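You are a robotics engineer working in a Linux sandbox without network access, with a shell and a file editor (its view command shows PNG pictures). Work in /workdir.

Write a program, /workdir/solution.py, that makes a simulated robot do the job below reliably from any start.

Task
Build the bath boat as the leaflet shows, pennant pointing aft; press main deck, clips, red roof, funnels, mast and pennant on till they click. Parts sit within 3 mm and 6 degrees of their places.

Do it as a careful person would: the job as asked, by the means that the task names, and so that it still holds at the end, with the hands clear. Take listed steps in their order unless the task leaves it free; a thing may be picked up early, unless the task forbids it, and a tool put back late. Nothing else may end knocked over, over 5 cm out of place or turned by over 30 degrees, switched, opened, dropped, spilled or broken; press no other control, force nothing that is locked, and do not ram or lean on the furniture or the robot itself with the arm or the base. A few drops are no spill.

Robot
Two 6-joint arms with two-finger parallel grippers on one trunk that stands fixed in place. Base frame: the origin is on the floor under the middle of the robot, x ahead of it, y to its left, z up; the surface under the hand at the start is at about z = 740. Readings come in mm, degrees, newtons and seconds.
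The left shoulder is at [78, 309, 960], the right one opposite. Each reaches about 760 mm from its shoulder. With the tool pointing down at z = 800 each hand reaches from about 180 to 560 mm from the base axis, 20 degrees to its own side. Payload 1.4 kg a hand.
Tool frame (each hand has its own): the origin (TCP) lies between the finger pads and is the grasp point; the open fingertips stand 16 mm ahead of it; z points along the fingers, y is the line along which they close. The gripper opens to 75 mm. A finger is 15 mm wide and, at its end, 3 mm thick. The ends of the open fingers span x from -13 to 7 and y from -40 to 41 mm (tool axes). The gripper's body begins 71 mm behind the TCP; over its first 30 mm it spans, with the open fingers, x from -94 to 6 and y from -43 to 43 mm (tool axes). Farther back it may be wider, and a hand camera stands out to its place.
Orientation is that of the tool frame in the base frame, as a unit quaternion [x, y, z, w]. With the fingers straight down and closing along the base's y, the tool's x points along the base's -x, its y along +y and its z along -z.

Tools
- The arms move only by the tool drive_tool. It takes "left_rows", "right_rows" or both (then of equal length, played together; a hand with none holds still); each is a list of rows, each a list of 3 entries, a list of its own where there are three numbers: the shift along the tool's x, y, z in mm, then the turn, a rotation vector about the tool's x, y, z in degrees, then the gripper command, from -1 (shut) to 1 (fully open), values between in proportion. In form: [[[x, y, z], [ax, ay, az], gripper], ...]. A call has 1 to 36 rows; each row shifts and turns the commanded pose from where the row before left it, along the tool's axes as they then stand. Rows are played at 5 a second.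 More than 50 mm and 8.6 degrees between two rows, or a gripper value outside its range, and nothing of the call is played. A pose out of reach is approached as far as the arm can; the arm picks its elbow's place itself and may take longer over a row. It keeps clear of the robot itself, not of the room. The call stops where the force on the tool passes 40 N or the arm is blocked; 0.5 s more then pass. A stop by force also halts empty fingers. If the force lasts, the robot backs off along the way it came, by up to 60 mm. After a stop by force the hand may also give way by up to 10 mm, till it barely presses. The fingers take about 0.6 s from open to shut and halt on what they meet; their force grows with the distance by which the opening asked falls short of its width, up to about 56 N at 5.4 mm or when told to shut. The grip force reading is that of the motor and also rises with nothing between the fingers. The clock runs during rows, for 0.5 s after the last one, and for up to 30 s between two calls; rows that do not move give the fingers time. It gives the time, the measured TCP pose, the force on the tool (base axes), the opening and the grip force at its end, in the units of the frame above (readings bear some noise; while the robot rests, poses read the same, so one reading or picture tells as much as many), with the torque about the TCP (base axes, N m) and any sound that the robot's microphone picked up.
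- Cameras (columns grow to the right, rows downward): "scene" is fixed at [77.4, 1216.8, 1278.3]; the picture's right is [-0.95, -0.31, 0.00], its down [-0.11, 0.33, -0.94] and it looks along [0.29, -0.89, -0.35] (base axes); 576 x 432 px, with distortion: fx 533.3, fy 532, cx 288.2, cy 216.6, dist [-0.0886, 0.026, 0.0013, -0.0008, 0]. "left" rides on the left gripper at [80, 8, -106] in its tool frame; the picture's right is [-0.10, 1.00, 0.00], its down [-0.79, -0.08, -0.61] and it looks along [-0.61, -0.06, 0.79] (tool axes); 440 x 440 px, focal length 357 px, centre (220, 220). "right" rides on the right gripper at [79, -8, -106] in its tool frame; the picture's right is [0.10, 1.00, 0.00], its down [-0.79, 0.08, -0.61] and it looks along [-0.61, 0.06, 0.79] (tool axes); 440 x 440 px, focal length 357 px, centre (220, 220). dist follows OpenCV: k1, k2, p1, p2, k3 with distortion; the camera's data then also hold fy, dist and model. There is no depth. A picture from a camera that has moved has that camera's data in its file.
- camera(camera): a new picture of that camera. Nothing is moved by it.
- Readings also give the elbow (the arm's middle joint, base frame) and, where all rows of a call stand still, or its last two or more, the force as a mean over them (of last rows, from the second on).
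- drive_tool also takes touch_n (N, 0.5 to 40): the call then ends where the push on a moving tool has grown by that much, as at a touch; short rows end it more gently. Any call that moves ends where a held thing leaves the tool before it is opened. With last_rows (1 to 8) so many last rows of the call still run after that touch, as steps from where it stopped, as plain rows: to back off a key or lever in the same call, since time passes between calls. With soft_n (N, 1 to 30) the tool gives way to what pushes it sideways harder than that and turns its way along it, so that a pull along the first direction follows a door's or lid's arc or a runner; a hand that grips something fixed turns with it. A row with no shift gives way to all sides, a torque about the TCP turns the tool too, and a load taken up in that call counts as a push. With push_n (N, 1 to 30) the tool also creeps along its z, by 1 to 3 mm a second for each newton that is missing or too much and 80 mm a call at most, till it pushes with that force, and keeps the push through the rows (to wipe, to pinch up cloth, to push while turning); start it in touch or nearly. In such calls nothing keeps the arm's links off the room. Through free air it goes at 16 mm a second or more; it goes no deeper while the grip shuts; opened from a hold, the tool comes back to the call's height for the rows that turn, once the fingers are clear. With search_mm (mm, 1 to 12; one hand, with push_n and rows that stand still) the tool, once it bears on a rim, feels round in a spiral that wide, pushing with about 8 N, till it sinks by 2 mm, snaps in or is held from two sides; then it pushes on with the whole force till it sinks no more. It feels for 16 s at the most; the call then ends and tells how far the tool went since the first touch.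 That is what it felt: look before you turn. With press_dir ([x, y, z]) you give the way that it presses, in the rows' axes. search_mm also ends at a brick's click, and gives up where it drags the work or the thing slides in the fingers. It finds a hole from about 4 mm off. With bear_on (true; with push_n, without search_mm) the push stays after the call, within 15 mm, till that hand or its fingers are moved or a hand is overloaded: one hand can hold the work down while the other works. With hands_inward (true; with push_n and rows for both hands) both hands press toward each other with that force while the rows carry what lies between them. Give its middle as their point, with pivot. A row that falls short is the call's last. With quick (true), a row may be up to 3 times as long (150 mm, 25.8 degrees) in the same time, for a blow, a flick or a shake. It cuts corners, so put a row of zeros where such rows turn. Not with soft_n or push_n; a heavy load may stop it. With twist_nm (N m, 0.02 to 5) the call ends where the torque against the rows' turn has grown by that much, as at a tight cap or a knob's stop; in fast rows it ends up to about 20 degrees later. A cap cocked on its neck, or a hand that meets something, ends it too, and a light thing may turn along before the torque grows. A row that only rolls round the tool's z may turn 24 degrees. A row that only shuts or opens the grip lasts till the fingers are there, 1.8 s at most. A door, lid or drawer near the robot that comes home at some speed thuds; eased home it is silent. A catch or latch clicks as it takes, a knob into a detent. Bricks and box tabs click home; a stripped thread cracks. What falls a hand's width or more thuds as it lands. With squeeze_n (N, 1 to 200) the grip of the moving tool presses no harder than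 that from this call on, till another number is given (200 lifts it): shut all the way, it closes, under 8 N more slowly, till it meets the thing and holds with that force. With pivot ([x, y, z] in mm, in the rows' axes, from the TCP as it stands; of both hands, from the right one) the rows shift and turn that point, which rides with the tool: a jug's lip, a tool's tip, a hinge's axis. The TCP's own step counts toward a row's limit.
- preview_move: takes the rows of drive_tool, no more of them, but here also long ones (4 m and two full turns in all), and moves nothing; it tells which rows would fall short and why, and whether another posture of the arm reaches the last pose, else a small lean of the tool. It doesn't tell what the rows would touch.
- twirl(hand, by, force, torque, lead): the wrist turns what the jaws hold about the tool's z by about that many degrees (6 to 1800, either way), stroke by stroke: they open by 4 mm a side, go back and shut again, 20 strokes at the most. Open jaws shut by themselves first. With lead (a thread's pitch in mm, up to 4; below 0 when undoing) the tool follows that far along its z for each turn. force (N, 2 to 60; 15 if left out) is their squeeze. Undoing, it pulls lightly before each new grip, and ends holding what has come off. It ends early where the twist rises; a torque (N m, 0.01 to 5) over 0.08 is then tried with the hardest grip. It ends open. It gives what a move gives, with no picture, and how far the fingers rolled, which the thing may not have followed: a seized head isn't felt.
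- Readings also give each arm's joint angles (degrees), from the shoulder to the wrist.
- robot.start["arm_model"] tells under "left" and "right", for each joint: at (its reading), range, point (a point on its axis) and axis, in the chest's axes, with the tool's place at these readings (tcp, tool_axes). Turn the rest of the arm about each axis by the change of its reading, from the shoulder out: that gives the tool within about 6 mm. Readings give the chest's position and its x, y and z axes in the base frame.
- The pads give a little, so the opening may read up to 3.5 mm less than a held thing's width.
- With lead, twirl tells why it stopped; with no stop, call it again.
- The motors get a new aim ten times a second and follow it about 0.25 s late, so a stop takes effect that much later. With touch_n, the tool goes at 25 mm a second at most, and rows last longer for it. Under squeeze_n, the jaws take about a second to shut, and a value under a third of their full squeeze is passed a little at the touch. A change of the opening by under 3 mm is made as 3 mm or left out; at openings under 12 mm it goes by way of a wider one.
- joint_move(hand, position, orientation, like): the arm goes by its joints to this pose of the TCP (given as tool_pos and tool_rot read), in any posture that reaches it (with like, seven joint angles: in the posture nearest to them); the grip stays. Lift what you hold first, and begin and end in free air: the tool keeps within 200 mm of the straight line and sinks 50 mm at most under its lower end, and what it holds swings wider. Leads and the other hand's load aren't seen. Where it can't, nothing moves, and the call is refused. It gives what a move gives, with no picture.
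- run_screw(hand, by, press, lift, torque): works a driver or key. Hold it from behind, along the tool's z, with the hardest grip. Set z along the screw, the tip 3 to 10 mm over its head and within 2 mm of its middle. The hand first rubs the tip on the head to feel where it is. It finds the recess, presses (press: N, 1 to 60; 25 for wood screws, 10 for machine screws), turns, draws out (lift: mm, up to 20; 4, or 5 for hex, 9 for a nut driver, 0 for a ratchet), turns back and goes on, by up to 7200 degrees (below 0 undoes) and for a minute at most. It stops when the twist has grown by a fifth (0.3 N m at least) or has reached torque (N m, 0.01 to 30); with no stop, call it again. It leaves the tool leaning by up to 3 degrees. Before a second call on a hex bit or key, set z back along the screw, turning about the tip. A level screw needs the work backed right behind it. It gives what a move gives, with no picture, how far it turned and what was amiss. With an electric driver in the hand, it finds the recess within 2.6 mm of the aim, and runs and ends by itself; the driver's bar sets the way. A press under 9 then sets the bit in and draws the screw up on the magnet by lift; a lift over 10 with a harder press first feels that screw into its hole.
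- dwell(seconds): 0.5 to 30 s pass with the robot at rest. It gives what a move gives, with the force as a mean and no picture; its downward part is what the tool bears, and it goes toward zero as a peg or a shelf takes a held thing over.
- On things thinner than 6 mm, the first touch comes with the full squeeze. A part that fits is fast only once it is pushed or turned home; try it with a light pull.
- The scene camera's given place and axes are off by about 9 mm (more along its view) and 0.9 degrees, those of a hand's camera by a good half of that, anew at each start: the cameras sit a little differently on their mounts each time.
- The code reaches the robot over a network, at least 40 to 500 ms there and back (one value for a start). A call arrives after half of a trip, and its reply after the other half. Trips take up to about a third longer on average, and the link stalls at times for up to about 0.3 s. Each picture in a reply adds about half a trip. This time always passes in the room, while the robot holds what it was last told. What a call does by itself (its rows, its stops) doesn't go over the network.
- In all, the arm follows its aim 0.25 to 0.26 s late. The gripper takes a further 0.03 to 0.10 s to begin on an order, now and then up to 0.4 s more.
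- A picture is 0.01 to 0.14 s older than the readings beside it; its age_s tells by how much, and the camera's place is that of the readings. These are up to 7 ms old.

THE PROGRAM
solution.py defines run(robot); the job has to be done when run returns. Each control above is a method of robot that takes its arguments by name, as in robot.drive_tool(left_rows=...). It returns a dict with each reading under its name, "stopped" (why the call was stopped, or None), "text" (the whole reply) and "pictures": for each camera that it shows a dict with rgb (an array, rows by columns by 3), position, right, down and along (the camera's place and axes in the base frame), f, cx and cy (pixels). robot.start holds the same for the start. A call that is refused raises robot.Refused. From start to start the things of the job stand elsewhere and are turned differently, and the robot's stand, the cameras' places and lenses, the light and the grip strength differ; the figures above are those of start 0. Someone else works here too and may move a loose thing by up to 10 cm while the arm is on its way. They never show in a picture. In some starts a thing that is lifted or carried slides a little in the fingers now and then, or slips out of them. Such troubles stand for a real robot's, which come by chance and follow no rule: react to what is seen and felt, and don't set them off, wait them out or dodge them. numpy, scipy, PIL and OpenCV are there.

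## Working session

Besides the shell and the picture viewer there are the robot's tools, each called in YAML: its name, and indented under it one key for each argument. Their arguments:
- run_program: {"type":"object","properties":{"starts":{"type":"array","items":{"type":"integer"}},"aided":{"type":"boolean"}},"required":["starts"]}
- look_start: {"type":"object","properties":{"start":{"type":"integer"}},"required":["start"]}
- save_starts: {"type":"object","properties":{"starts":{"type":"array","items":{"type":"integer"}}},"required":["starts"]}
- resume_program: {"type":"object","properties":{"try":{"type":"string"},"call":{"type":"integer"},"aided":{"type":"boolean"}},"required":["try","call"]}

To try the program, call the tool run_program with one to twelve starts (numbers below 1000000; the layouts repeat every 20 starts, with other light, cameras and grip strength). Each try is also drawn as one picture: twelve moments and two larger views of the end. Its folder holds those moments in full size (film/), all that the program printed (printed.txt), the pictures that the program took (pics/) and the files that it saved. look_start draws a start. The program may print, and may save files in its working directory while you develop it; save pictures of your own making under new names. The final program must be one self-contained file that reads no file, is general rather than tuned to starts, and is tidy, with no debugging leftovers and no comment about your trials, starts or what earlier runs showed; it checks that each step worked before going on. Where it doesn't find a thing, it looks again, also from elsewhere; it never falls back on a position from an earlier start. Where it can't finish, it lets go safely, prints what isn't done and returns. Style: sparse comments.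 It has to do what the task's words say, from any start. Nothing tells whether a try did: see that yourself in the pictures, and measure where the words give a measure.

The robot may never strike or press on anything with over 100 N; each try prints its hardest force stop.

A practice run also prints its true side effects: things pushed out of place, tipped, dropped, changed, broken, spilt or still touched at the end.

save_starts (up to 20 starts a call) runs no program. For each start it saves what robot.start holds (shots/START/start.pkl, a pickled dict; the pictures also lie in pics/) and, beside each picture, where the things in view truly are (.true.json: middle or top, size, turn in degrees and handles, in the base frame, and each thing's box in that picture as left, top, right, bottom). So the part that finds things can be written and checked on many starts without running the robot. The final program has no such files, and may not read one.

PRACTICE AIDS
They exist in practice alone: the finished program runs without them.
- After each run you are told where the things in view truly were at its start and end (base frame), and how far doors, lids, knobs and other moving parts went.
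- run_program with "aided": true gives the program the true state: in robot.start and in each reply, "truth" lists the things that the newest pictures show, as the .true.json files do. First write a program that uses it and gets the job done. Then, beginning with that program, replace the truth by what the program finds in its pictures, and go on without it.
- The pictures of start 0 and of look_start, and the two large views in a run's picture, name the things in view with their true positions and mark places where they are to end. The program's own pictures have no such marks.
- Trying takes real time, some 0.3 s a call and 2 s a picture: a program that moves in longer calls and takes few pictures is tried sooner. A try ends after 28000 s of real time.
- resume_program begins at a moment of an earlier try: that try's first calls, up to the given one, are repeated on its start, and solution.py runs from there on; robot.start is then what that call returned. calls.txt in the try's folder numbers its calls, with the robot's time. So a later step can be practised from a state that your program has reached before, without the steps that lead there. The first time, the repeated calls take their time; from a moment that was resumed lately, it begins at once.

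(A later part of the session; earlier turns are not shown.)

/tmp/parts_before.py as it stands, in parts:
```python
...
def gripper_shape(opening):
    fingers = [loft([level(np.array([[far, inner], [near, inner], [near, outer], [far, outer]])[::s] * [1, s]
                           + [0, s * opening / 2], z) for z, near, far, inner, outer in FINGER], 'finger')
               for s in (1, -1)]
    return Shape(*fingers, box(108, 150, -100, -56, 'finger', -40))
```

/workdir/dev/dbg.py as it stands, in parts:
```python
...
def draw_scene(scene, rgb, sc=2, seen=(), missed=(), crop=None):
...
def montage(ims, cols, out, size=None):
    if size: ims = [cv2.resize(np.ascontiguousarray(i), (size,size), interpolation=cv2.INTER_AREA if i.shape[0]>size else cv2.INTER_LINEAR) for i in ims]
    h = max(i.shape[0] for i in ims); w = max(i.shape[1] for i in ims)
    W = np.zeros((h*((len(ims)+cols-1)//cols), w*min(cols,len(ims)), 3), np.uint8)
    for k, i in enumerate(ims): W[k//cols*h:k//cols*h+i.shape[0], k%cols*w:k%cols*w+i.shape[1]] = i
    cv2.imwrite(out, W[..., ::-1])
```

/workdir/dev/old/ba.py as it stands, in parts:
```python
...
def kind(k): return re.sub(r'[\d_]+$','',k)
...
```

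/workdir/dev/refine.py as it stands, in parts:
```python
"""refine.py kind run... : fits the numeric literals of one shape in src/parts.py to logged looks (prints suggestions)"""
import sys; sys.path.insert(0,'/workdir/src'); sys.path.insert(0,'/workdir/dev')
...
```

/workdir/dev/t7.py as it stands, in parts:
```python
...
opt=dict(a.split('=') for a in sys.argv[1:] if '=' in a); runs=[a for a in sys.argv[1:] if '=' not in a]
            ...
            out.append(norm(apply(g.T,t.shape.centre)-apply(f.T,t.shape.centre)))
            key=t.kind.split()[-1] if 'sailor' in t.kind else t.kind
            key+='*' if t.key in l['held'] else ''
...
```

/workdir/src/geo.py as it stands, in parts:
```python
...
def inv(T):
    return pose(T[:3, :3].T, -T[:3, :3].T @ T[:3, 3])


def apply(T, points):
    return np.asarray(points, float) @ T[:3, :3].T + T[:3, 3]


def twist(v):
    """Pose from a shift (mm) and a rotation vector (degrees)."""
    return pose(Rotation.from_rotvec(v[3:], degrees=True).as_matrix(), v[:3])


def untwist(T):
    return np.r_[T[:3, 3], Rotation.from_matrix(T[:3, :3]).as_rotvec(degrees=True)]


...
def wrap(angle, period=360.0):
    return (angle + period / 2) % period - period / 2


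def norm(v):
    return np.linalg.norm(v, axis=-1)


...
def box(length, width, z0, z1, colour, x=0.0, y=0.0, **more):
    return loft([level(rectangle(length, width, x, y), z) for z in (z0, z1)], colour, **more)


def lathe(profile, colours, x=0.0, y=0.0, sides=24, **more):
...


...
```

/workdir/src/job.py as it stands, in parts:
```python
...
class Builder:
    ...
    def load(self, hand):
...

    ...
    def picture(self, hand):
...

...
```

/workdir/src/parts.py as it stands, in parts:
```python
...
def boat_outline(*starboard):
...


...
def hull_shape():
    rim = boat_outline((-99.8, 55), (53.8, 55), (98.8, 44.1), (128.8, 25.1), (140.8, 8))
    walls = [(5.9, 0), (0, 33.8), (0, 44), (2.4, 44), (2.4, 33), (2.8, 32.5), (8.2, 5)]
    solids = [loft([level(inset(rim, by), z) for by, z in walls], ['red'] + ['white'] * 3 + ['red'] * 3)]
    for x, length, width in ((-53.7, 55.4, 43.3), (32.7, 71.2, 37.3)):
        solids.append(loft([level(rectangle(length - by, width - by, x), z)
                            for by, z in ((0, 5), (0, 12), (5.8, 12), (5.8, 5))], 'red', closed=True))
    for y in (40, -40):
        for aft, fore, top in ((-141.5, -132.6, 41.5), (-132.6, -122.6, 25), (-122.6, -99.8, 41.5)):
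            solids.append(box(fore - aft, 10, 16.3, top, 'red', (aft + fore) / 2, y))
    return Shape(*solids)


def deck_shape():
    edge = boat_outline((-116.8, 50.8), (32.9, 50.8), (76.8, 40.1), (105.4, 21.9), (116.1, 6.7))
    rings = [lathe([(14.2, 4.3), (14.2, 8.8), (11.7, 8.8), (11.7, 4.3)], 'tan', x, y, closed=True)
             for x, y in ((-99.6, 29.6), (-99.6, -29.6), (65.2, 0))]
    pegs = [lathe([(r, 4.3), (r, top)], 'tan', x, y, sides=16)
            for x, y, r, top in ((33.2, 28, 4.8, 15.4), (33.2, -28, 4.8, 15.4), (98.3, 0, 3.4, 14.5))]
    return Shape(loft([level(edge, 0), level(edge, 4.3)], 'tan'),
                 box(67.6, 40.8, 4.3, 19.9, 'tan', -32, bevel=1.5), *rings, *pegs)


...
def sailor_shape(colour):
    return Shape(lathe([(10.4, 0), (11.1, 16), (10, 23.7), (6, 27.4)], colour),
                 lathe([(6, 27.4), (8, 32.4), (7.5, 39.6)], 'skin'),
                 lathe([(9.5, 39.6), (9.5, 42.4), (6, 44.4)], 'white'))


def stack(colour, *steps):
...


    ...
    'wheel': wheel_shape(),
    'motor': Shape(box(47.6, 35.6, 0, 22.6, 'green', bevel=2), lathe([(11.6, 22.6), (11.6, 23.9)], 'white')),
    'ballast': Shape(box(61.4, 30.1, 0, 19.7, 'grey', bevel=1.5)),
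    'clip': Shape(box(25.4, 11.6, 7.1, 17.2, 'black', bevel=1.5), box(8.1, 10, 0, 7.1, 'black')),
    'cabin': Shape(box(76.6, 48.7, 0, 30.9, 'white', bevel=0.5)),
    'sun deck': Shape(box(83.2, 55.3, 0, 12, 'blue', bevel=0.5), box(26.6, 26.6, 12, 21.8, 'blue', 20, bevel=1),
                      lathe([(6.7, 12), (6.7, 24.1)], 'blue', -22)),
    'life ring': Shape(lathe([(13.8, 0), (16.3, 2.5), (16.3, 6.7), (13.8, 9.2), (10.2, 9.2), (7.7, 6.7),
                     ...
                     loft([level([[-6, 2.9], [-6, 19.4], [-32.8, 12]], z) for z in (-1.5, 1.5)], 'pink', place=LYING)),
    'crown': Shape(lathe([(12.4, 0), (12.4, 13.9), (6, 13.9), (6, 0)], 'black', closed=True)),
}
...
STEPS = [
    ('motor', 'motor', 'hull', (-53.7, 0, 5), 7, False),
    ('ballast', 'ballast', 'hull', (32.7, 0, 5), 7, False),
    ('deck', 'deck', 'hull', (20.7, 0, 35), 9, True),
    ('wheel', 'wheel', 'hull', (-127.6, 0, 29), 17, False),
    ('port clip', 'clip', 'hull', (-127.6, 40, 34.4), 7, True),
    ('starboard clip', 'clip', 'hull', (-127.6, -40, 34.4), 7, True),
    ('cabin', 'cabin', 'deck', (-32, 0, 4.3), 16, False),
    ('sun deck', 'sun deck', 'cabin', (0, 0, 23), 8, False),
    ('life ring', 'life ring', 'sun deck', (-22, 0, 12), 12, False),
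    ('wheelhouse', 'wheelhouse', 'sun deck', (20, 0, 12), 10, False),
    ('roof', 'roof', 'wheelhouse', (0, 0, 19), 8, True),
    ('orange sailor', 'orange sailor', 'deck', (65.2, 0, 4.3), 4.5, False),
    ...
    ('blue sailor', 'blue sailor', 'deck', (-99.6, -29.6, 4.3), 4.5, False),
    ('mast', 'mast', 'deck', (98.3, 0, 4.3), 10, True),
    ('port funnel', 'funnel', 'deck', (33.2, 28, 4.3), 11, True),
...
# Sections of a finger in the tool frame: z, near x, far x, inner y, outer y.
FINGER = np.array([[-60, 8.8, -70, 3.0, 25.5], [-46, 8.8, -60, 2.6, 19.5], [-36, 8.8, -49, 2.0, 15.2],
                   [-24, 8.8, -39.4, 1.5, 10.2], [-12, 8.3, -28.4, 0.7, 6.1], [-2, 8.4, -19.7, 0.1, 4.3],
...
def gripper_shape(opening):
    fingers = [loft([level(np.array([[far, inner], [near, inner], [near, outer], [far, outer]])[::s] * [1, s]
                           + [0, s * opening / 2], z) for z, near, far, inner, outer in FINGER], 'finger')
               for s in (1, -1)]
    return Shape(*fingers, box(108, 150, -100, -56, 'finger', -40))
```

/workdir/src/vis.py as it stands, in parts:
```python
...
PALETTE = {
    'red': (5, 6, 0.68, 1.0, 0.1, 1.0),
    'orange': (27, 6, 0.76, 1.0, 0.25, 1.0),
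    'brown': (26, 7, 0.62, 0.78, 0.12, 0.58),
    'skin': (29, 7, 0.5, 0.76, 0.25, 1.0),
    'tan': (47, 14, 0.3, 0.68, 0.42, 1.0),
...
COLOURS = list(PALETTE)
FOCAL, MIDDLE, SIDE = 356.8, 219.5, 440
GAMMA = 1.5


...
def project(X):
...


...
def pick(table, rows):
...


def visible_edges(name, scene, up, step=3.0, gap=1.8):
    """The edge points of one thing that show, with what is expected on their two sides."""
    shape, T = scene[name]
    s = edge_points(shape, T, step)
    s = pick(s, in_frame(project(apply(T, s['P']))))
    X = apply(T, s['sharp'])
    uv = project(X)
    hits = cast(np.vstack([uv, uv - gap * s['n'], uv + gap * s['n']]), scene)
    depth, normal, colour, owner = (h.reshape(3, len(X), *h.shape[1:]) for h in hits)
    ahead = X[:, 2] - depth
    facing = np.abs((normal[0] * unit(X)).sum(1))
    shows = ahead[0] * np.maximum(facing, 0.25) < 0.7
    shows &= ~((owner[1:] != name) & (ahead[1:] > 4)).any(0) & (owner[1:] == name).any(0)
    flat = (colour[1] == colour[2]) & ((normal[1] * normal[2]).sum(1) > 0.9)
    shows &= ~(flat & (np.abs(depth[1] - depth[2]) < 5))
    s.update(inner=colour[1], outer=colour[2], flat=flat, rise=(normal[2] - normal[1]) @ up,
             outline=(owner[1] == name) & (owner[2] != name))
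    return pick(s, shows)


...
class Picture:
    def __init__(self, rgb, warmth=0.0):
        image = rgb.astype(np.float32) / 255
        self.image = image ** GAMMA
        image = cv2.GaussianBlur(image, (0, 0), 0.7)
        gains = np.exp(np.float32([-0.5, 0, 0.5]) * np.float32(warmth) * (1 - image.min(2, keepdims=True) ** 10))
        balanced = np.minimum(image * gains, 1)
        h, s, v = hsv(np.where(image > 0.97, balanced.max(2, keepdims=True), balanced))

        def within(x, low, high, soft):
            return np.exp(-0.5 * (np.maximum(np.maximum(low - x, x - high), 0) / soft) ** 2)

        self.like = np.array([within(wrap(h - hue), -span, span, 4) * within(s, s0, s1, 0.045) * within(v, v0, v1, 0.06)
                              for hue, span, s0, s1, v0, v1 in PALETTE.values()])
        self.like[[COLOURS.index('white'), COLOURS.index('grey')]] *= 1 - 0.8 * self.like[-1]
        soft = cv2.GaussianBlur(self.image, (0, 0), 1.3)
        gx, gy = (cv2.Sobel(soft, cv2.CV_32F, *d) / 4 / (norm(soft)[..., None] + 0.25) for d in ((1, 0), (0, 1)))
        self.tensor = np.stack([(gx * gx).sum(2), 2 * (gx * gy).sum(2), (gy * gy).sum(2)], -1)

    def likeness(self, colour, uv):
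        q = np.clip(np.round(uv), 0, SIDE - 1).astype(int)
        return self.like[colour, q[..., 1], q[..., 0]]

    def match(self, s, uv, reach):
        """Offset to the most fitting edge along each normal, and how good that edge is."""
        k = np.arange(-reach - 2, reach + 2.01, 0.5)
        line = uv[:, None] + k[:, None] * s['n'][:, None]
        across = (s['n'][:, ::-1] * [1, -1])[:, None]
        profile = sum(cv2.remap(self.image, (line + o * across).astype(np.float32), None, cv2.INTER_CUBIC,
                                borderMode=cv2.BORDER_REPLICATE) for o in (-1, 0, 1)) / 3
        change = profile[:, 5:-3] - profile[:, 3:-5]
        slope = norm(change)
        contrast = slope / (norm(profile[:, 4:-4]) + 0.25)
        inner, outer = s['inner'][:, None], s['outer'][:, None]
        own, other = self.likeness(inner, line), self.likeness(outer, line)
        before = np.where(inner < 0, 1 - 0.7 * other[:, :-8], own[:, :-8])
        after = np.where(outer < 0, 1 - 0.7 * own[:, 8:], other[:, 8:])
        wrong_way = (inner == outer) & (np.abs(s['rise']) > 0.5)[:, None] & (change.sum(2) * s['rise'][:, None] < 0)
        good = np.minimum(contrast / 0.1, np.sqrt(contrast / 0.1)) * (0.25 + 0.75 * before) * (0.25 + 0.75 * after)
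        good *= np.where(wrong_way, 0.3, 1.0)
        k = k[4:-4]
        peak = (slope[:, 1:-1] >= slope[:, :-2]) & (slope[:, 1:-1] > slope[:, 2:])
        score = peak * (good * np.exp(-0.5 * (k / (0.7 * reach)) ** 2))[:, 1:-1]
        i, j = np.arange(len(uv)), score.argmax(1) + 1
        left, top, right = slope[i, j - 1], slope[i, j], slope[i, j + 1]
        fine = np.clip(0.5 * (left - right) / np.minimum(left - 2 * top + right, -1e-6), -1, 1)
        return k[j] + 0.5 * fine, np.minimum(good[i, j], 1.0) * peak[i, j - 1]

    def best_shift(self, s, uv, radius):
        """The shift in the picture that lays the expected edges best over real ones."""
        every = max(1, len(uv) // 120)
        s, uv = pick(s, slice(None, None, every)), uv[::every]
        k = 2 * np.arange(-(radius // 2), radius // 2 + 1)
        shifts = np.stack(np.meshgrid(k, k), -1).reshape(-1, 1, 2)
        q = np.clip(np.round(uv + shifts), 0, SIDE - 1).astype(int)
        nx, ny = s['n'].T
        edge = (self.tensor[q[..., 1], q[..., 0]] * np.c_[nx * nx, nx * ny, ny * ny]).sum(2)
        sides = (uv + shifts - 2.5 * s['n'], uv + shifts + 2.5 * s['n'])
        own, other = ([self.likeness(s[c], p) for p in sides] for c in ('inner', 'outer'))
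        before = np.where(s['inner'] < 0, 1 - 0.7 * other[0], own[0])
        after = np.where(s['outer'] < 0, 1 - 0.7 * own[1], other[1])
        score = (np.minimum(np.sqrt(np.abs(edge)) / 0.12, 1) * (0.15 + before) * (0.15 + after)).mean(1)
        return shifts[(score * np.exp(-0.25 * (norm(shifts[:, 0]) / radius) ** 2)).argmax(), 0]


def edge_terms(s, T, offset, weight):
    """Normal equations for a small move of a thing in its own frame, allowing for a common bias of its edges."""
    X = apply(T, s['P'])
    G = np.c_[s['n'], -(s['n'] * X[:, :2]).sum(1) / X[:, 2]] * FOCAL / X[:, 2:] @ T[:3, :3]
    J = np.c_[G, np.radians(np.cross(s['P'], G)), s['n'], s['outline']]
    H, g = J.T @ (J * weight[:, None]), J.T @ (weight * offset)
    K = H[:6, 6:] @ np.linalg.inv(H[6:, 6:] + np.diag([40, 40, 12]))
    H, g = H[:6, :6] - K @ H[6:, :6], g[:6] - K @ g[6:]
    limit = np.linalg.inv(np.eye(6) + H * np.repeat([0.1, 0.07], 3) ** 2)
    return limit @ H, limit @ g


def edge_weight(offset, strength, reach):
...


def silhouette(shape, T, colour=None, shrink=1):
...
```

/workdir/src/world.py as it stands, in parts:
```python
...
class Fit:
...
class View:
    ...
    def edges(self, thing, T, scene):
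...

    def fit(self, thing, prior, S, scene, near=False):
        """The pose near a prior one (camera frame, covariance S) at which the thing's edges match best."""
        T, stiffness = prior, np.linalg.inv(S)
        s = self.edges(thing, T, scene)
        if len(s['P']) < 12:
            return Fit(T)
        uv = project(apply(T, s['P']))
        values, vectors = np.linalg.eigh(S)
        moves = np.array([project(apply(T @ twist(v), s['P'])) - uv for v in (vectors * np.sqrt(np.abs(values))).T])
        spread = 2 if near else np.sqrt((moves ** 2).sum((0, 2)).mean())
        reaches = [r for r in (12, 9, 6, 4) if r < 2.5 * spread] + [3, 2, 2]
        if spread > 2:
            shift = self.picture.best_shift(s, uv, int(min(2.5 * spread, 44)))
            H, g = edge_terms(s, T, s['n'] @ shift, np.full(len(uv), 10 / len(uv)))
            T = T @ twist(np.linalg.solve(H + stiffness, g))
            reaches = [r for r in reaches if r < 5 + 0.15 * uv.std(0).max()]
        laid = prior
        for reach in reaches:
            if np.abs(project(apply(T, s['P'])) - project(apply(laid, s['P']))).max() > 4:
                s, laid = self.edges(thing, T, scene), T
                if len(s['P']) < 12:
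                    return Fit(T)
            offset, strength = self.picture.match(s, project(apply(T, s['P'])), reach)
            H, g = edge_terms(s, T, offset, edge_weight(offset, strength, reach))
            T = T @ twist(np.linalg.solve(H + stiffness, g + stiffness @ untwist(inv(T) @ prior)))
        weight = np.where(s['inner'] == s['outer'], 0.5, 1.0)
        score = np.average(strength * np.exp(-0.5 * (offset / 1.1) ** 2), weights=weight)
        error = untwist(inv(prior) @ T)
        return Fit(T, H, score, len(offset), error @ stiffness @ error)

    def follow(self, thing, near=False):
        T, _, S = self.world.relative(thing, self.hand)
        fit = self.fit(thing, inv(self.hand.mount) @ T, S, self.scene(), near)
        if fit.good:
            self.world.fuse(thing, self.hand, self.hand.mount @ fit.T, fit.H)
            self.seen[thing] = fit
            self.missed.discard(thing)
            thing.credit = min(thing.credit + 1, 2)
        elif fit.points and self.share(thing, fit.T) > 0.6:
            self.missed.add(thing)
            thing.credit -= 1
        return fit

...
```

View /tmp/m.png

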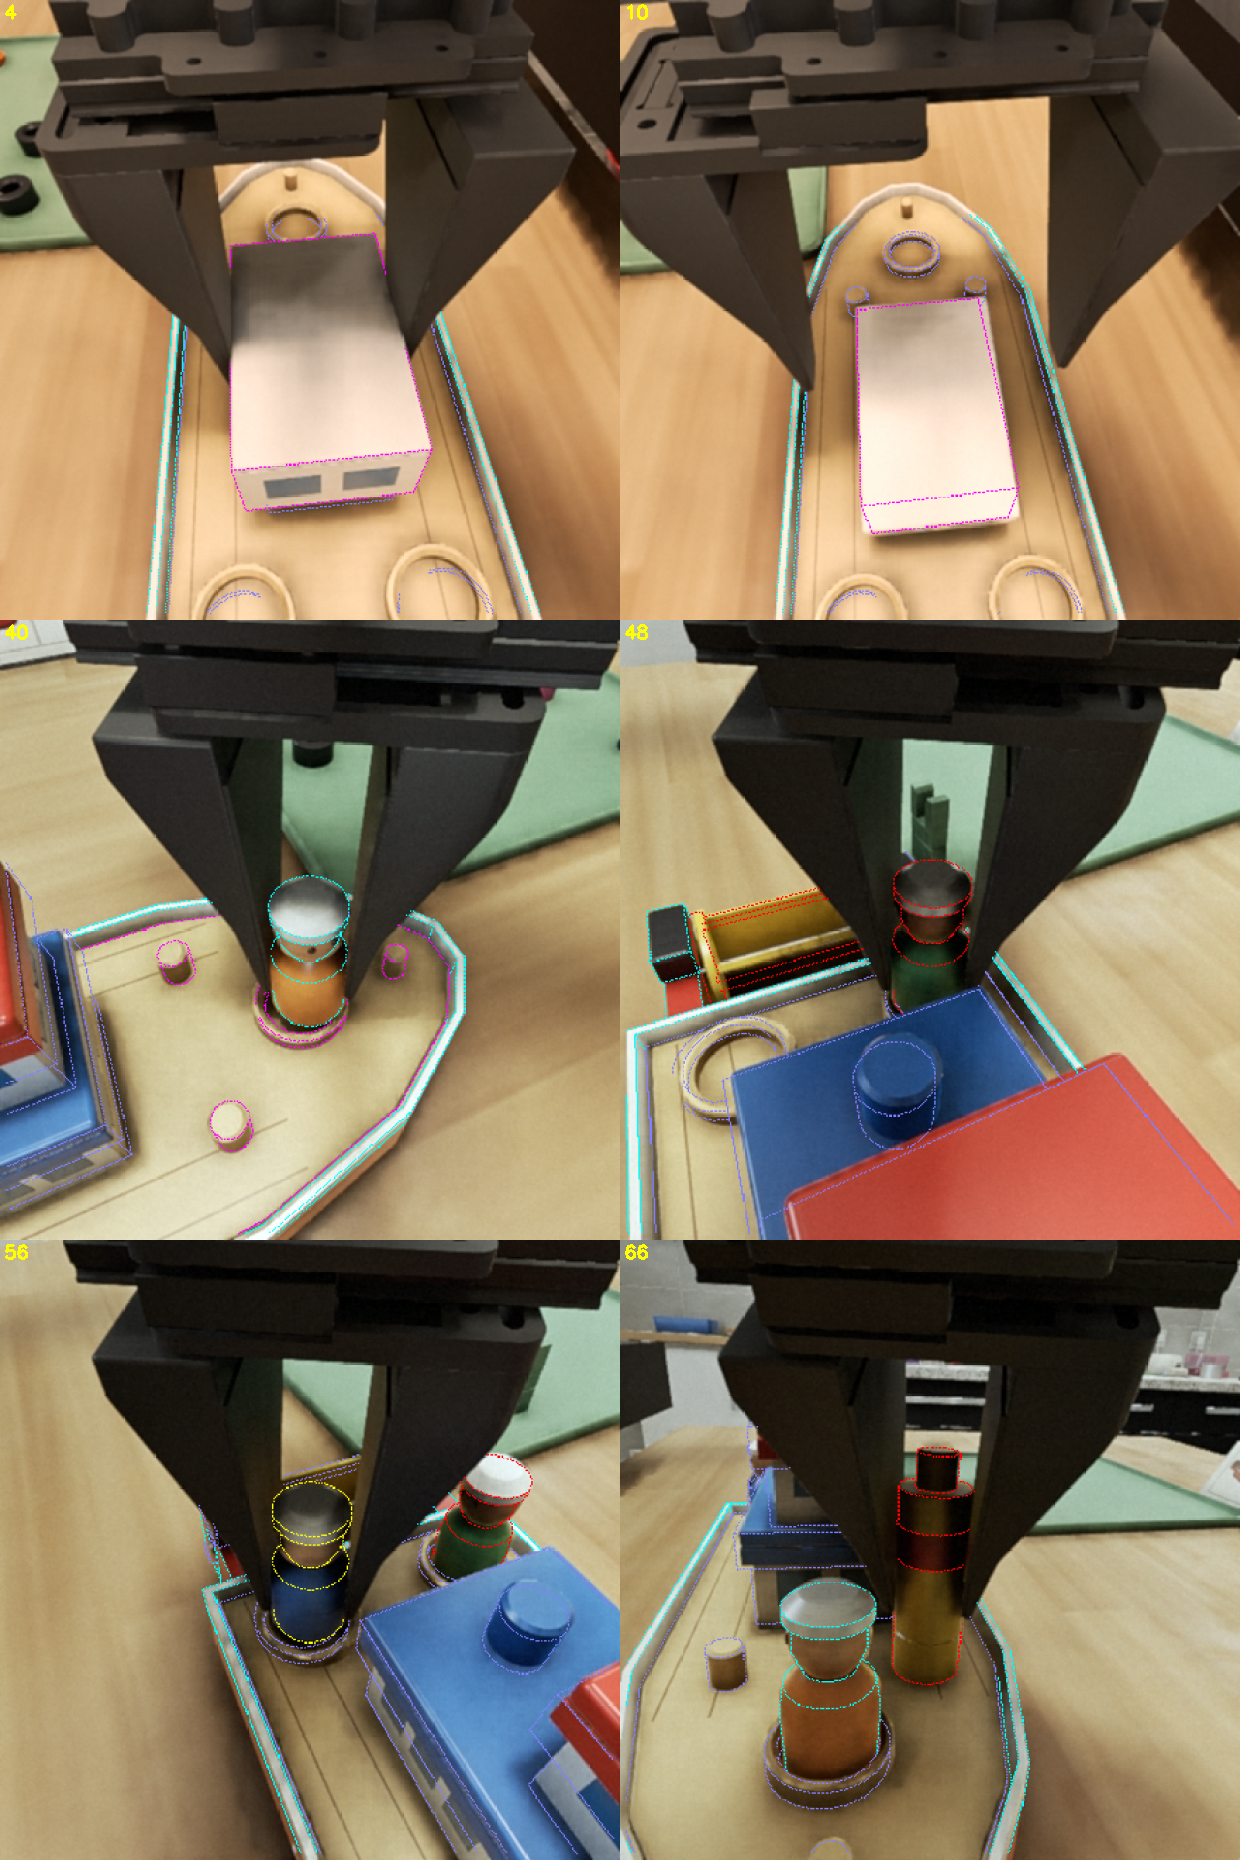

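```bash
cd /workdir; python3 - <<'E'
import sys; sys.path.insert(0,'/workdir/src'); sys.path.insert(0,'/workdir/dev')
import pickle
from dbg import *
L=pickle.load(open('runs/013_start0/log.pkl','rb')); ims=[]
for i in (10,4,40,35):
    l=L[i]; print(l['mount'][:3,3],l['opening'])
    m=silhouette(gripper_shape(l['opening']),inv(l['mount'])); im=cv2.imdecode(l['rgb'],1).copy()
    im[(m-cv2.erode(m,np.ones((3,3),np.uint8)))>0]=(0,255,255); ims.append(im[::-1,::-1])
montage(ims,2,'/tmp/m.png')
E
```

```text
[  84.12297333    8.90145706 -118.03819965] 74.8
[  84.12297333    8.90145706 -118.03819965] 47.6
[  77.66997015   -7.36877511 -107.58264173] 20.3
[  77.66997015   -7.36877511 -107.58264173] 75.1
```

View /tmp/m.png

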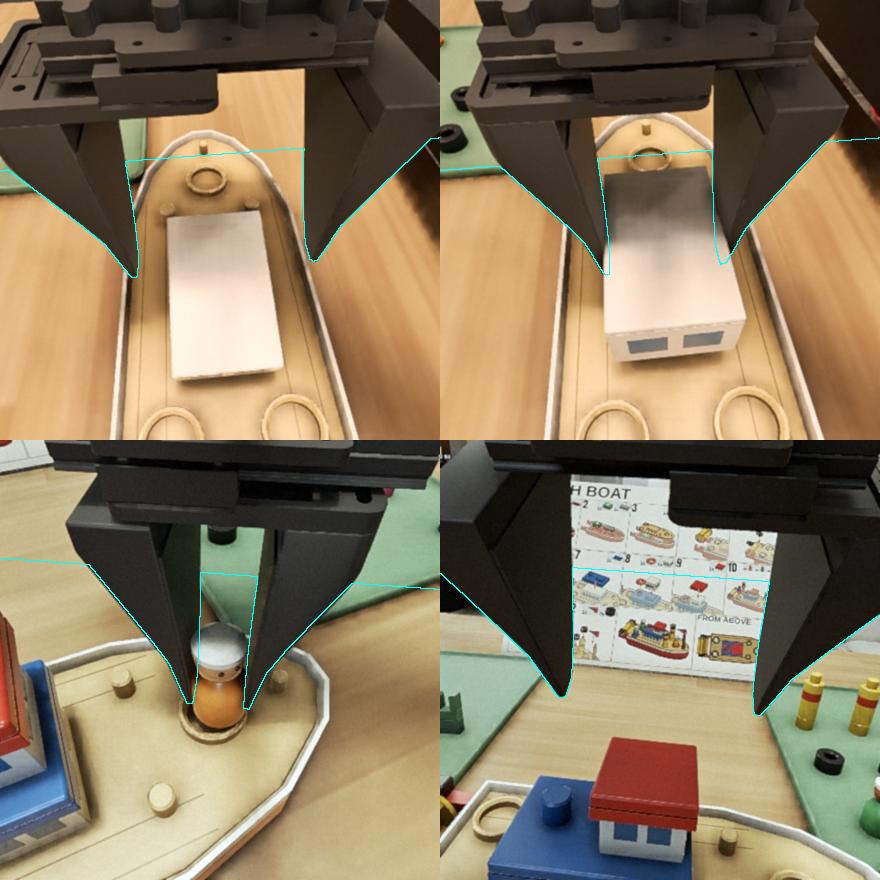

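```bash
cd /workdir; cp -r src /tmp/src_v1; python3 - <<'E'
import re
def sub(f,a,b,n=1):
    s=open(f).read(); assert s.count(a)>=1,(f,a); open(f,'w').write(s.replace(a,b))
P='src/parts.py'; V='src/vis.py'; W='src/world.py'
sub(P,"[[-60, 8.8, -70, 3.0, 25.5]","[[-66, 8.8, -74, 3.0, 28.0]")
sub(P,"box(108, 150, -100, -56, 'finger', -40)","box(104, 150, -100, -64, 'finger', -42)")
sub(P,"(99.8, 55)","(99.8, 55)") if 0 else None
sub(P,"boat_outline((-99.8, 55), (53.8, 55), (98.8, 44.1), (128.8, 25.1), (140.8, 8))","boat_outline((-99.9, 55), (53.9, 55), (99, 44), (129, 25), (141, 8))")
sub(P,"(0, 12), (5.8, 12), (5.8, 5)","(0, 11.8), (5.4, 11.8), (5.4, 5)")
sub(P,"((-53.7, 55.4, 43.3), (32.7, 71.2, 37.3))","((-53.8, 55.2, 43.2), (33, 71, 37.5))")
sub(P,"((-141.5, -132.6, 41.5), (-132.6, -122.6, 25), (-122.6, -99.8, 41.5))","((-141.8, -132.8, 41.7), (-132.8, -123, 25.5), (-123, -99.9, 41.7))")
sub(P,"box(67.6, 40.8, 4.3, 19.9, 'tan', -32, bevel=1.5)","box(68.2, 41.2, 4.3, 19.7, 'tan', -32, bevel=1.3)")
sub(P,"(98.3, 0, 3.4, 14.5)","(98.1, 0, 3.4, 14.4)")
sub(P,"box(47.6, 35.6, 0, 22.6, 'green', bevel=2), lathe([(11.6, 22.6), (11.6, 23.9)], 'white')","box(48, 36, 0, 22.6, 'green', bevel=3), lathe([(11.5, 22.6), (11.5, 23.4)], 'white')")
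sub(P,"box(25.4, 11.6, 7.1, 17.2, 'black', bevel=1.5), box(8.1, 10, 0, 7.1, 'black')","box(25.4, 11.9, 7.3, 17, 'black', bevel=1.2), box(7.8, 9.4, 0, 7.3, 'black')")
sub(P,"box(83.2, 55.3, 0, 12, 'blue', bevel=0.5), box(26.6, 26.6, 12, 21.8, 'blue', 20, bevel=1)","box(83.4, 55.6, 0, 12.2, 'blue', bevel=1), box(27, 27, 12.2, 21.5, 'blue', 20.2, bevel=0.6)")
sub(P,"lathe([(6.7, 12), (6.7, 24.1)], 'blue', -22)","lathe([(6.7, 12.2), (6.7, 24.3)], 'blue', -21.8)")
sub(P,"lathe([(10.4, 0), (11.1, 16), (10, 23.7), (6, 27.4)], colour)","lathe([(10.5, 0), (11.1, 16.3), (10.2, 23), (6, 27.1)], colour)")
sub(P,"lathe([(6, 27.4), (8, 32.4), (7.5, 39.6)], 'skin')","lathe([(6, 27.1), (8.5, 32.3), (7.9, 39.5)], 'skin')")
sub(P,"lathe([(9.5, 39.6), (9.5, 42.4), (6, 44.4)], 'white')","lathe([(9.6, 39.5), (9.6, 42.1), (6, 44.8)], 'white')")
sub(P,"(12.4, 0), (12.4, 13.9), (6, 13.9), (6, 0)","(12.3, 0), (12.3, 13.4), (6, 13.4), (6, 0)")
sub(P,"(-53.7, 0, 5)","(-53.8, 0, 5)"); sub(P,"(32.7, 0, 5)","(33, 0, 5)")
sub(P,"(20.7, 0, 35)","(20.8, 0, 34.8)"); sub(P,"(-127.6, 0, 29)","(-127.9, 0, 29.6)"); sub(P,"(-127.6, 40, 34.4)","(-127.9, 40, 34.5)"); sub(P,"(-127.6, -40, 34.4)","(-127.9, -40, 34.5)")
sub(P,"'cabin', (0, 0, 23), 8,","'cabin', (0, 0, 24.8), 6.2,"); sub(P,"(-22, 0, 12), 12","(-21.8, 0, 12.2), 12"); sub(P,"(20, 0, 12), 10","(20.2, 0, 12.2), 9.5"); sub(P,"(0, 0, 19), 8, True","(0, 0, 20.8), 6.2, True")
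sub(P,"(98.3, 0, 4.3)","(98.1, 0, 4.3)")

sub(V,"""    shows &= ~(flat & (np.abs(depth[1] - depth[2]) < 5))
    s.update(inner=colour[1], outer=colour[2], flat=flat, rise=(normal[2] - normal[1]) @ up,
             outline=(owner[1] == name) & (owner[2] != name))""","""    shows &= ~(flat & (depth[2] - depth[1] < 3))
    s.update(inner=colour[1], outer=colour[2], rise=(normal[2] - normal[1]) @ up - flat,
             outline=(owner[1] == name) & (owner[2] != name))""")
s=open(V).read()
a=s.index("        self.like = np.array([within"); b=s.index("        soft = cv2.GaussianBlur(self.image")
s=s[:a]+"""        tint = np.array([within(wrap(h - hue), -span, span, 4) * within(s, s0, s1, 0.045)
                         for hue, span, s0, s1, _, _ in PALETTE.values()])
        tint[[COLOURS.index('white'), COLOURS.index('grey')]] *= 1 - 0.8 * tint[-1] * (v > 0.25)
        self.like = tint * [within(v, v0, v1, 0.06) for *_, v0, v1 in PALETTE.values()]
        shaded = tint * [within(v, v0 / 2, v1, 0.06) for *_, v0, v1 in PALETTE.values()]
        self.maybe = np.maximum(np.maximum(self.like, 0.8 * shaded), 0.7 * within(v, 0, 0.14, 0.05))
"""+s[b:]
a=s.index("    def likeness(self"); b=s.index("    def match(self")
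s=s[:a]+'''    def sides(self, s, inside, outside):
        """How well the colours at these places suit the two sides of each edge."""
        def suits(uv, own, other):
            x, y = np.moveaxis(np.clip(np.round(uv), 0, SIDE - 1).astype(int), -1, 0)
            return np.where(own < 0, 1 - 0.7 * self.like[other, y, x], self.maybe[own, y, x])

        inner, outer = s['inner'][:, None], s['outer'][:, None]
        return (0.2 + 0.8 * suits(inside, inner, outer)) * (0.2 + 0.8 * suits(outside, outer, inner))

'''+s[b:]
s=s.replace("""        inner, outer = s['inner'][:, None], s['outer'][:, None]
        own, other = self.likeness(inner, line), self.likeness(outer, line)
        before = np.where(inner < 0, 1 - 0.7 * other[:, :-8], own[:, :-8])
        after = np.where(outer < 0, 1 - 0.7 * own[:, 8:], other[:, 8:])
        wrong_way = (inner == outer) & (np.abs(s['rise']) > 0.5)[:, None] & (change.sum(2) * s['rise'][:, None] < 0)
        good = np.minimum(contrast / 0.1, np.sqrt(contrast / 0.1)) * (0.25 + 0.75 * before) * (0.25 + 0.75 * after)
""","""        shaded = (s['inner'] == s['outer']) & (np.abs(s['rise']) > 0.5)
        wrong_way = shaded[:, None] & (change.sum(2) * s['rise'][:, None] < 0)
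        good = np.minimum(contrast / 0.1, np.sqrt(contrast / 0.1)) * self.sides(s, line[:, :-8], line[:, 8:])
""")
s=s.replace("+ 0.25) for d in","+ DARK) for d in").replace("4:-4]) + 0.25)","4:-4]) + DARK)").replace("GAMMA = 1.5\n","GAMMA, DARK = 1.5, 0.12\n")
a=s.index("    def best_shift(self"); b=s.index("def edge_terms")
s=s[:a]+'''    def agreement(self, s, uv):
        """How well the edges lie over real ones, for many layouts uv[point, layout] at once."""
        x, y = np.moveaxis(np.clip(np.round(uv), 0, SIDE - 1).astype(int), -1, 0)
        nx, ny = s['n'].T
        edge = np.einsum('ijk,ik->ij', self.tensor[y, x], np.c_[nx * nx, nx * ny, ny * ny].astype(np.float32))
        step = 2.5 * s['n'][:, None]
        return (np.minimum(np.sqrt(np.abs(edge)) / 0.12, 1) * self.sides(s, uv - step, uv + step)).mean(0)


'''+s[b:]
open(V,'w').write(s)

s=open(W).read()
a=s.index("    def fit(self, thing"); b=s.index("    def follow(self")
s=s[:a]+'''    def starts(self, s, T, S):
        """Poses to fit from: the best places on a grid over the directions in which the prior is widest."""
        s = pick(s, slice(None, None, len(s['P']) // 90 + 1))
        uv = project(apply(T, s['P']))
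        axes = np.linalg.cholesky(S).T
        moves = np.array([project(apply(T @ twist(0.01 * v), s['P'])) - uv for v in axes]) / 0.01
        across = (moves * s['n']).sum(2)
        ways = np.linalg.svd(across)[0].T
        spreads = np.percentile(np.abs(ways @ across), 92, axis=1)
        grids = [np.arange(-n, n + 1) * step / max(spread, 0.1)
                 for spread, step, most in zip(spreads, (2.5, 2.5, 5), (16, 16, 2))
                 for n in [int(min(2.5 * spread / step, most))]]
        steps = np.stack(np.meshgrid(*grids), -1).reshape(-1, 3)
        steps = steps[norm(steps) < 3]
        score = self.picture.agreement(s, uv[:, None] + np.einsum('gk,knd->ngd', steps @ ways[:3], moves, optimize=True))
        score *= np.exp(-0.025 * norm(steps) ** 2)
        found, least = [], 0.8 * score.max()
        while len(found) < 3 and score.max() > least:
            best = steps[score.argmax()]
            found.append(T @ twist(best @ ways[:3] @ axes))
            score[norm((steps - best) * spreads[:3]) < 6] = 0
        return found, np.r_[spreads[0], np.minimum(spreads[:3], 2.5), spreads[3:]]

    def refine(self, thing, T, prior, S, scene, reaches):
        stiffness, s, laid = np.linalg.inv(S), None, T
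        for reach in reaches:
            if s is None or np.abs(project(apply(T, s['P'])) - project(apply(laid, s['P']))).max() > 3:
                s, laid = self.edges(thing, T, scene), T
                if len(s['P']) < 12:
                    return Fit(T)
            offset, strength = self.picture.match(s, project(apply(T, s['P'])), reach)
            H, g = edge_terms(s, T, offset, edge_weight(offset, strength, reach))
            T = T @ twist(np.linalg.solve(H + stiffness, g + stiffness @ untwist(inv(T) @ prior)))
        weight = np.where(s['inner'] == s['outer'], 0.5, 1.0)
        score = np.average(strength * np.exp(-0.5 * (offset / 1.1) ** 2), weights=weight)
        error = untwist(inv(prior) @ T)
        return Fit(T, H, score, len(offset), error @ stiffness @ error)

    def fit(self, thing, prior, S, scene, near=False):
        """The pose near a prior one (camera frame, covariance S) at which the thing's edges match best."""
        s = self.edges(thing, prior, scene)
        if len(s['P']) < 12:
            return Fit(prior)
        starts, spreads = ([prior], [2]) if near else self.starts(s, prior, S)
        reaches = [r for r in (9, 6, 4) if r < 2.5 * max(spreads[1:], default=2)] + [3, 2, 2]
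        fits = [self.refine(thing, T, prior, S, scene, reaches) for T in starts or [prior]]
        return max(fits, key=lambda fit: fit.score * np.exp(-0.01 * fit.strain) * min(fit.points / len(s['P']), 1) ** 0.5)

'''+s[b:]
s=s.replace("np.r_[spreads[0], np.minimum(spreads[:3], 2.5), spreads[3:]]","max(min(spreads[0], 2.5), spreads[3])").replace("starts, spreads = ([prior], [2])","starts, spread = ([prior], 2)").replace("2.5 * max(spreads[1:], default=2)","2.5 * spread")
open(W,'w').write(s)
E
export OMP_NUM_THREADS=1 OPENBLAS_NUM_THREADS=1; time python3 dev/t7.py 012 013
```

```text
ballast      n  3 right [0.57 0.59 0.62] cov [0. 0.] | wrong [0.16 0.18] | absent [0.03 0.4 ] cov [0. 0.] | recov<1.2 1.00
ballast*     n  5 right [0.42 0.59 0.59] cov [0. 0.] | wrong [0.17 0.19] | absent [0.05 0.11] cov [0. 0.] | recov<1.2 0.20
cabin        n  6 right [0.64 0.86 0.93] cov [0. 0.] | wrong [0.29 0.41] | absent [0.03 0.08] cov [0. 0.] | recov<1.2 1.00
cabin*       n  7 right [0.42 0.89 0.92] cov [0. 0.] | wrong [0.43 0.49] | absent [0.04 0.05] cov [0. 0.] | recov<1.2 0.86
clip         n 11 right [0.55 0.61 0.71] cov [0. 0.] | wrong [0.27 0.48] | absent [0.04 0.1 ] cov [0. 0.] | recov<1.2 0.91
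clip*        n  6 right [0.44 0.51 0.64] cov [0. 0.] | wrong [0.14 0.38] | absent [0.04 0.13] cov [0. 0.] | recov<1.2 0.83
crown        n 10 right [0.57 0.73 0.77] cov [0. 0.] | wrong [0.27 0.6 ] | absent [0.04 0.09] cov [0. 0.] | recov<1.2 1.00
deck         n 34 right [0.27 0.48 0.57] cov [0. 0.] | wrong [0.35 0.53] | absent [0.13 0.23] cov [0. 0.] | recov<1.2 0.59
deck*        n  2 right [0.51 0.54 0.57] cov [0. 0.] | wrong [0.45 0.52] | absent [0.2  0.22] cov [0. 0.] | recov<1.2 1.00
funnel       n 11 right [0.6  0.7  0.73] cov [0. 0.] | wrong [0.22 0.54] | absent [0.04 0.11] cov [0. 0.] | recov<1.2 0.91
funnel*      n  5 right [0.56 0.59 0.61] cov [0. 0.] | wrong [0.24 0.33] | absent [0.08 0.17] cov [0. 0.] | recov<1.2 1.00
hull         n 23 right [0.47 0.56 0.6 ] cov [0. 0.] | wrong [0.44 0.55] | absent [0.08 0.15] cov [0. 0.] | recov<1.2 0.87
life ring    n  2 right [0.78 0.79 0.8 ] cov [0. 0.] | wrong [0.26 0.28] | absent [0.02 0.02] cov [0. 0.] | recov<1.2 1.00
mast         n  1 right [0.71 0.71 0.71] cov [0. 0.] | wrong [0.2 0.2] | absent [0.03 0.03] cov [0. 0.] | recov<1.2 1.00
motor        n  8 right [0.46 0.48 0.56] cov [0. 0.] | wrong [0.15 0.24] | absent [0.04 0.11] cov [0. 0.] | recov<1.2 1.00
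motor*       n  2 right [0.56 0.57 0.59] cov [0. 0.] | wrong [0.2 0.2] | absent [0.05 0.07] cov [0. 0.] | recov<1.2 1.00
pennant      n  3 right [0.79 0.82 0.84] cov [0. 0.] | wrong [0.26 0.42] | absent [0.03 0.04] cov [0. 0.] | recov<1.2 1.00
roof         n  5 right [0.45 0.7  0.79] cov [0. 0.] | wrong [0.39 0.51] | absent [0.1  0.14] cov [0. 0.] | recov<1.2 0.80
roof*        n  3 right [0.78 0.81 0.84] cov [0. 0.] | wrong [0.57 0.59] | absent [0.06 0.06] cov [0. 0.] | recov<1.2 1.00
sailor       n 19 right [0.6  0.65 0.67] cov [0. 0.] | wrong [0.2  0.42] | absent [0.05 0.08] cov [0. 0.] | recov<1.2 1.00
sailor*      n  9 right [0.6  0.63 0.65] cov [0. 0.] | wrong [0.27 0.33] | absent [0.05 0.13] cov [0. 0.] | recov<1.2 1.00
sun deck     n  4 right [0.13 0.56 0.74] cov [0. 0.] | wrong [0.36 0.4 ] | absent [0.11 0.17] cov [0. 0.] | recov<1.2 0.75
sun deck*    n  2 right [0.54 0.57 0.62] cov [0. 0.] | wrong [0.4  0.42] | absent [0.08 0.1 ] cov [0. 0.] | recov<1.2 1.00
wheel        n  9 right [0.38 0.5  0.62] cov [0. 0.] | wrong [0.29 0.34] | absent [0.04 0.11] cov [0. 0.] | recov<1.2 0.56
wheel*       n  2 right [0.67 0.68 0.69] cov [0. 0.] | wrong [0.33 0.48] | absent [0.08 0.08] cov [0. 0.] | recov<1.2 1.00
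wheelhouse   n  4 right [0.82 0.84 0.86] cov [0. 0.] | wrong [0.46 0.61] | absent [0.04 0.09] cov [0. 0.] | recov<1.2 1.00
wheelhouse*  n  3 right [0.83 0.84 0.85] cov [0. 0.] | wrong [0.46 0.46] | absent [0.08 0.1 ] cov [0. 0.] | recov<1.2 1.00
ALL right [0.43 0.58 0.67] wrong [0.28 0.56] absent [0.07 0.19 0.26] recov 0.8442211055276382 AUC 0.8994974874371859
real	0m25.704s
user	0m25.406s
sys	0m0.284s
```

```bash
cd /workdir; python3 - <<'E'
import sys; sys.path.insert(0,'/workdir/src'); sys.path.insert(0,'/workdir/dev')
s=open('dev/t7.py').read()
s=s.replace("            key=t.kind.split()","""            if out[-1]>1.2 and 'show' in opt and opt['show'] in t.kind+'all':
                uv=439-np.clip(project(apply(T,t.shape.V)),0,439); c=((uv.min(0)+uv.max(0))/2).astype(int); half=int(np.clip(np.ptp(uv,axis=0).max()/2+15,40,220))
                for q in (f,g):
                    im=cv2.resize(draw_scene({**scene,t.key:(t.shape,q.T)},cv2.imdecode(l['rgb'],1),max(1,round(200/half)),[t.key],crop=(c[0],c[1],half)),(400,400),interpolation=cv2.INTER_AREA); cv2.putText(im,f'{r} {i} {t.kind} {q.score:.2f} {out[-1]:.1f}',(4,18),0,.6,(255,255,0),2); ims.append(im)
            key=t.kind.split()""").replace("rows=[]","rows=[]; ims=[]")+"\nif ims: k=int(opt.get('from',0)); montage(ims[k*2:k*2+16],4,'/tmp/m.png')\n"
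open('dev/t7.py','w').write(s)
E
export OMP_NUM_THREADS=1 OPENBLAS_NUM_THREADS=1; python3 dev/t7.py 012 show=all | tail -1
```

```text
ALL right [0.43 0.53 0.62] wrong [0.28 0.55] absent [0.07 0.18 0.25] recov 0.7840909090909091 AUC 0.875
```

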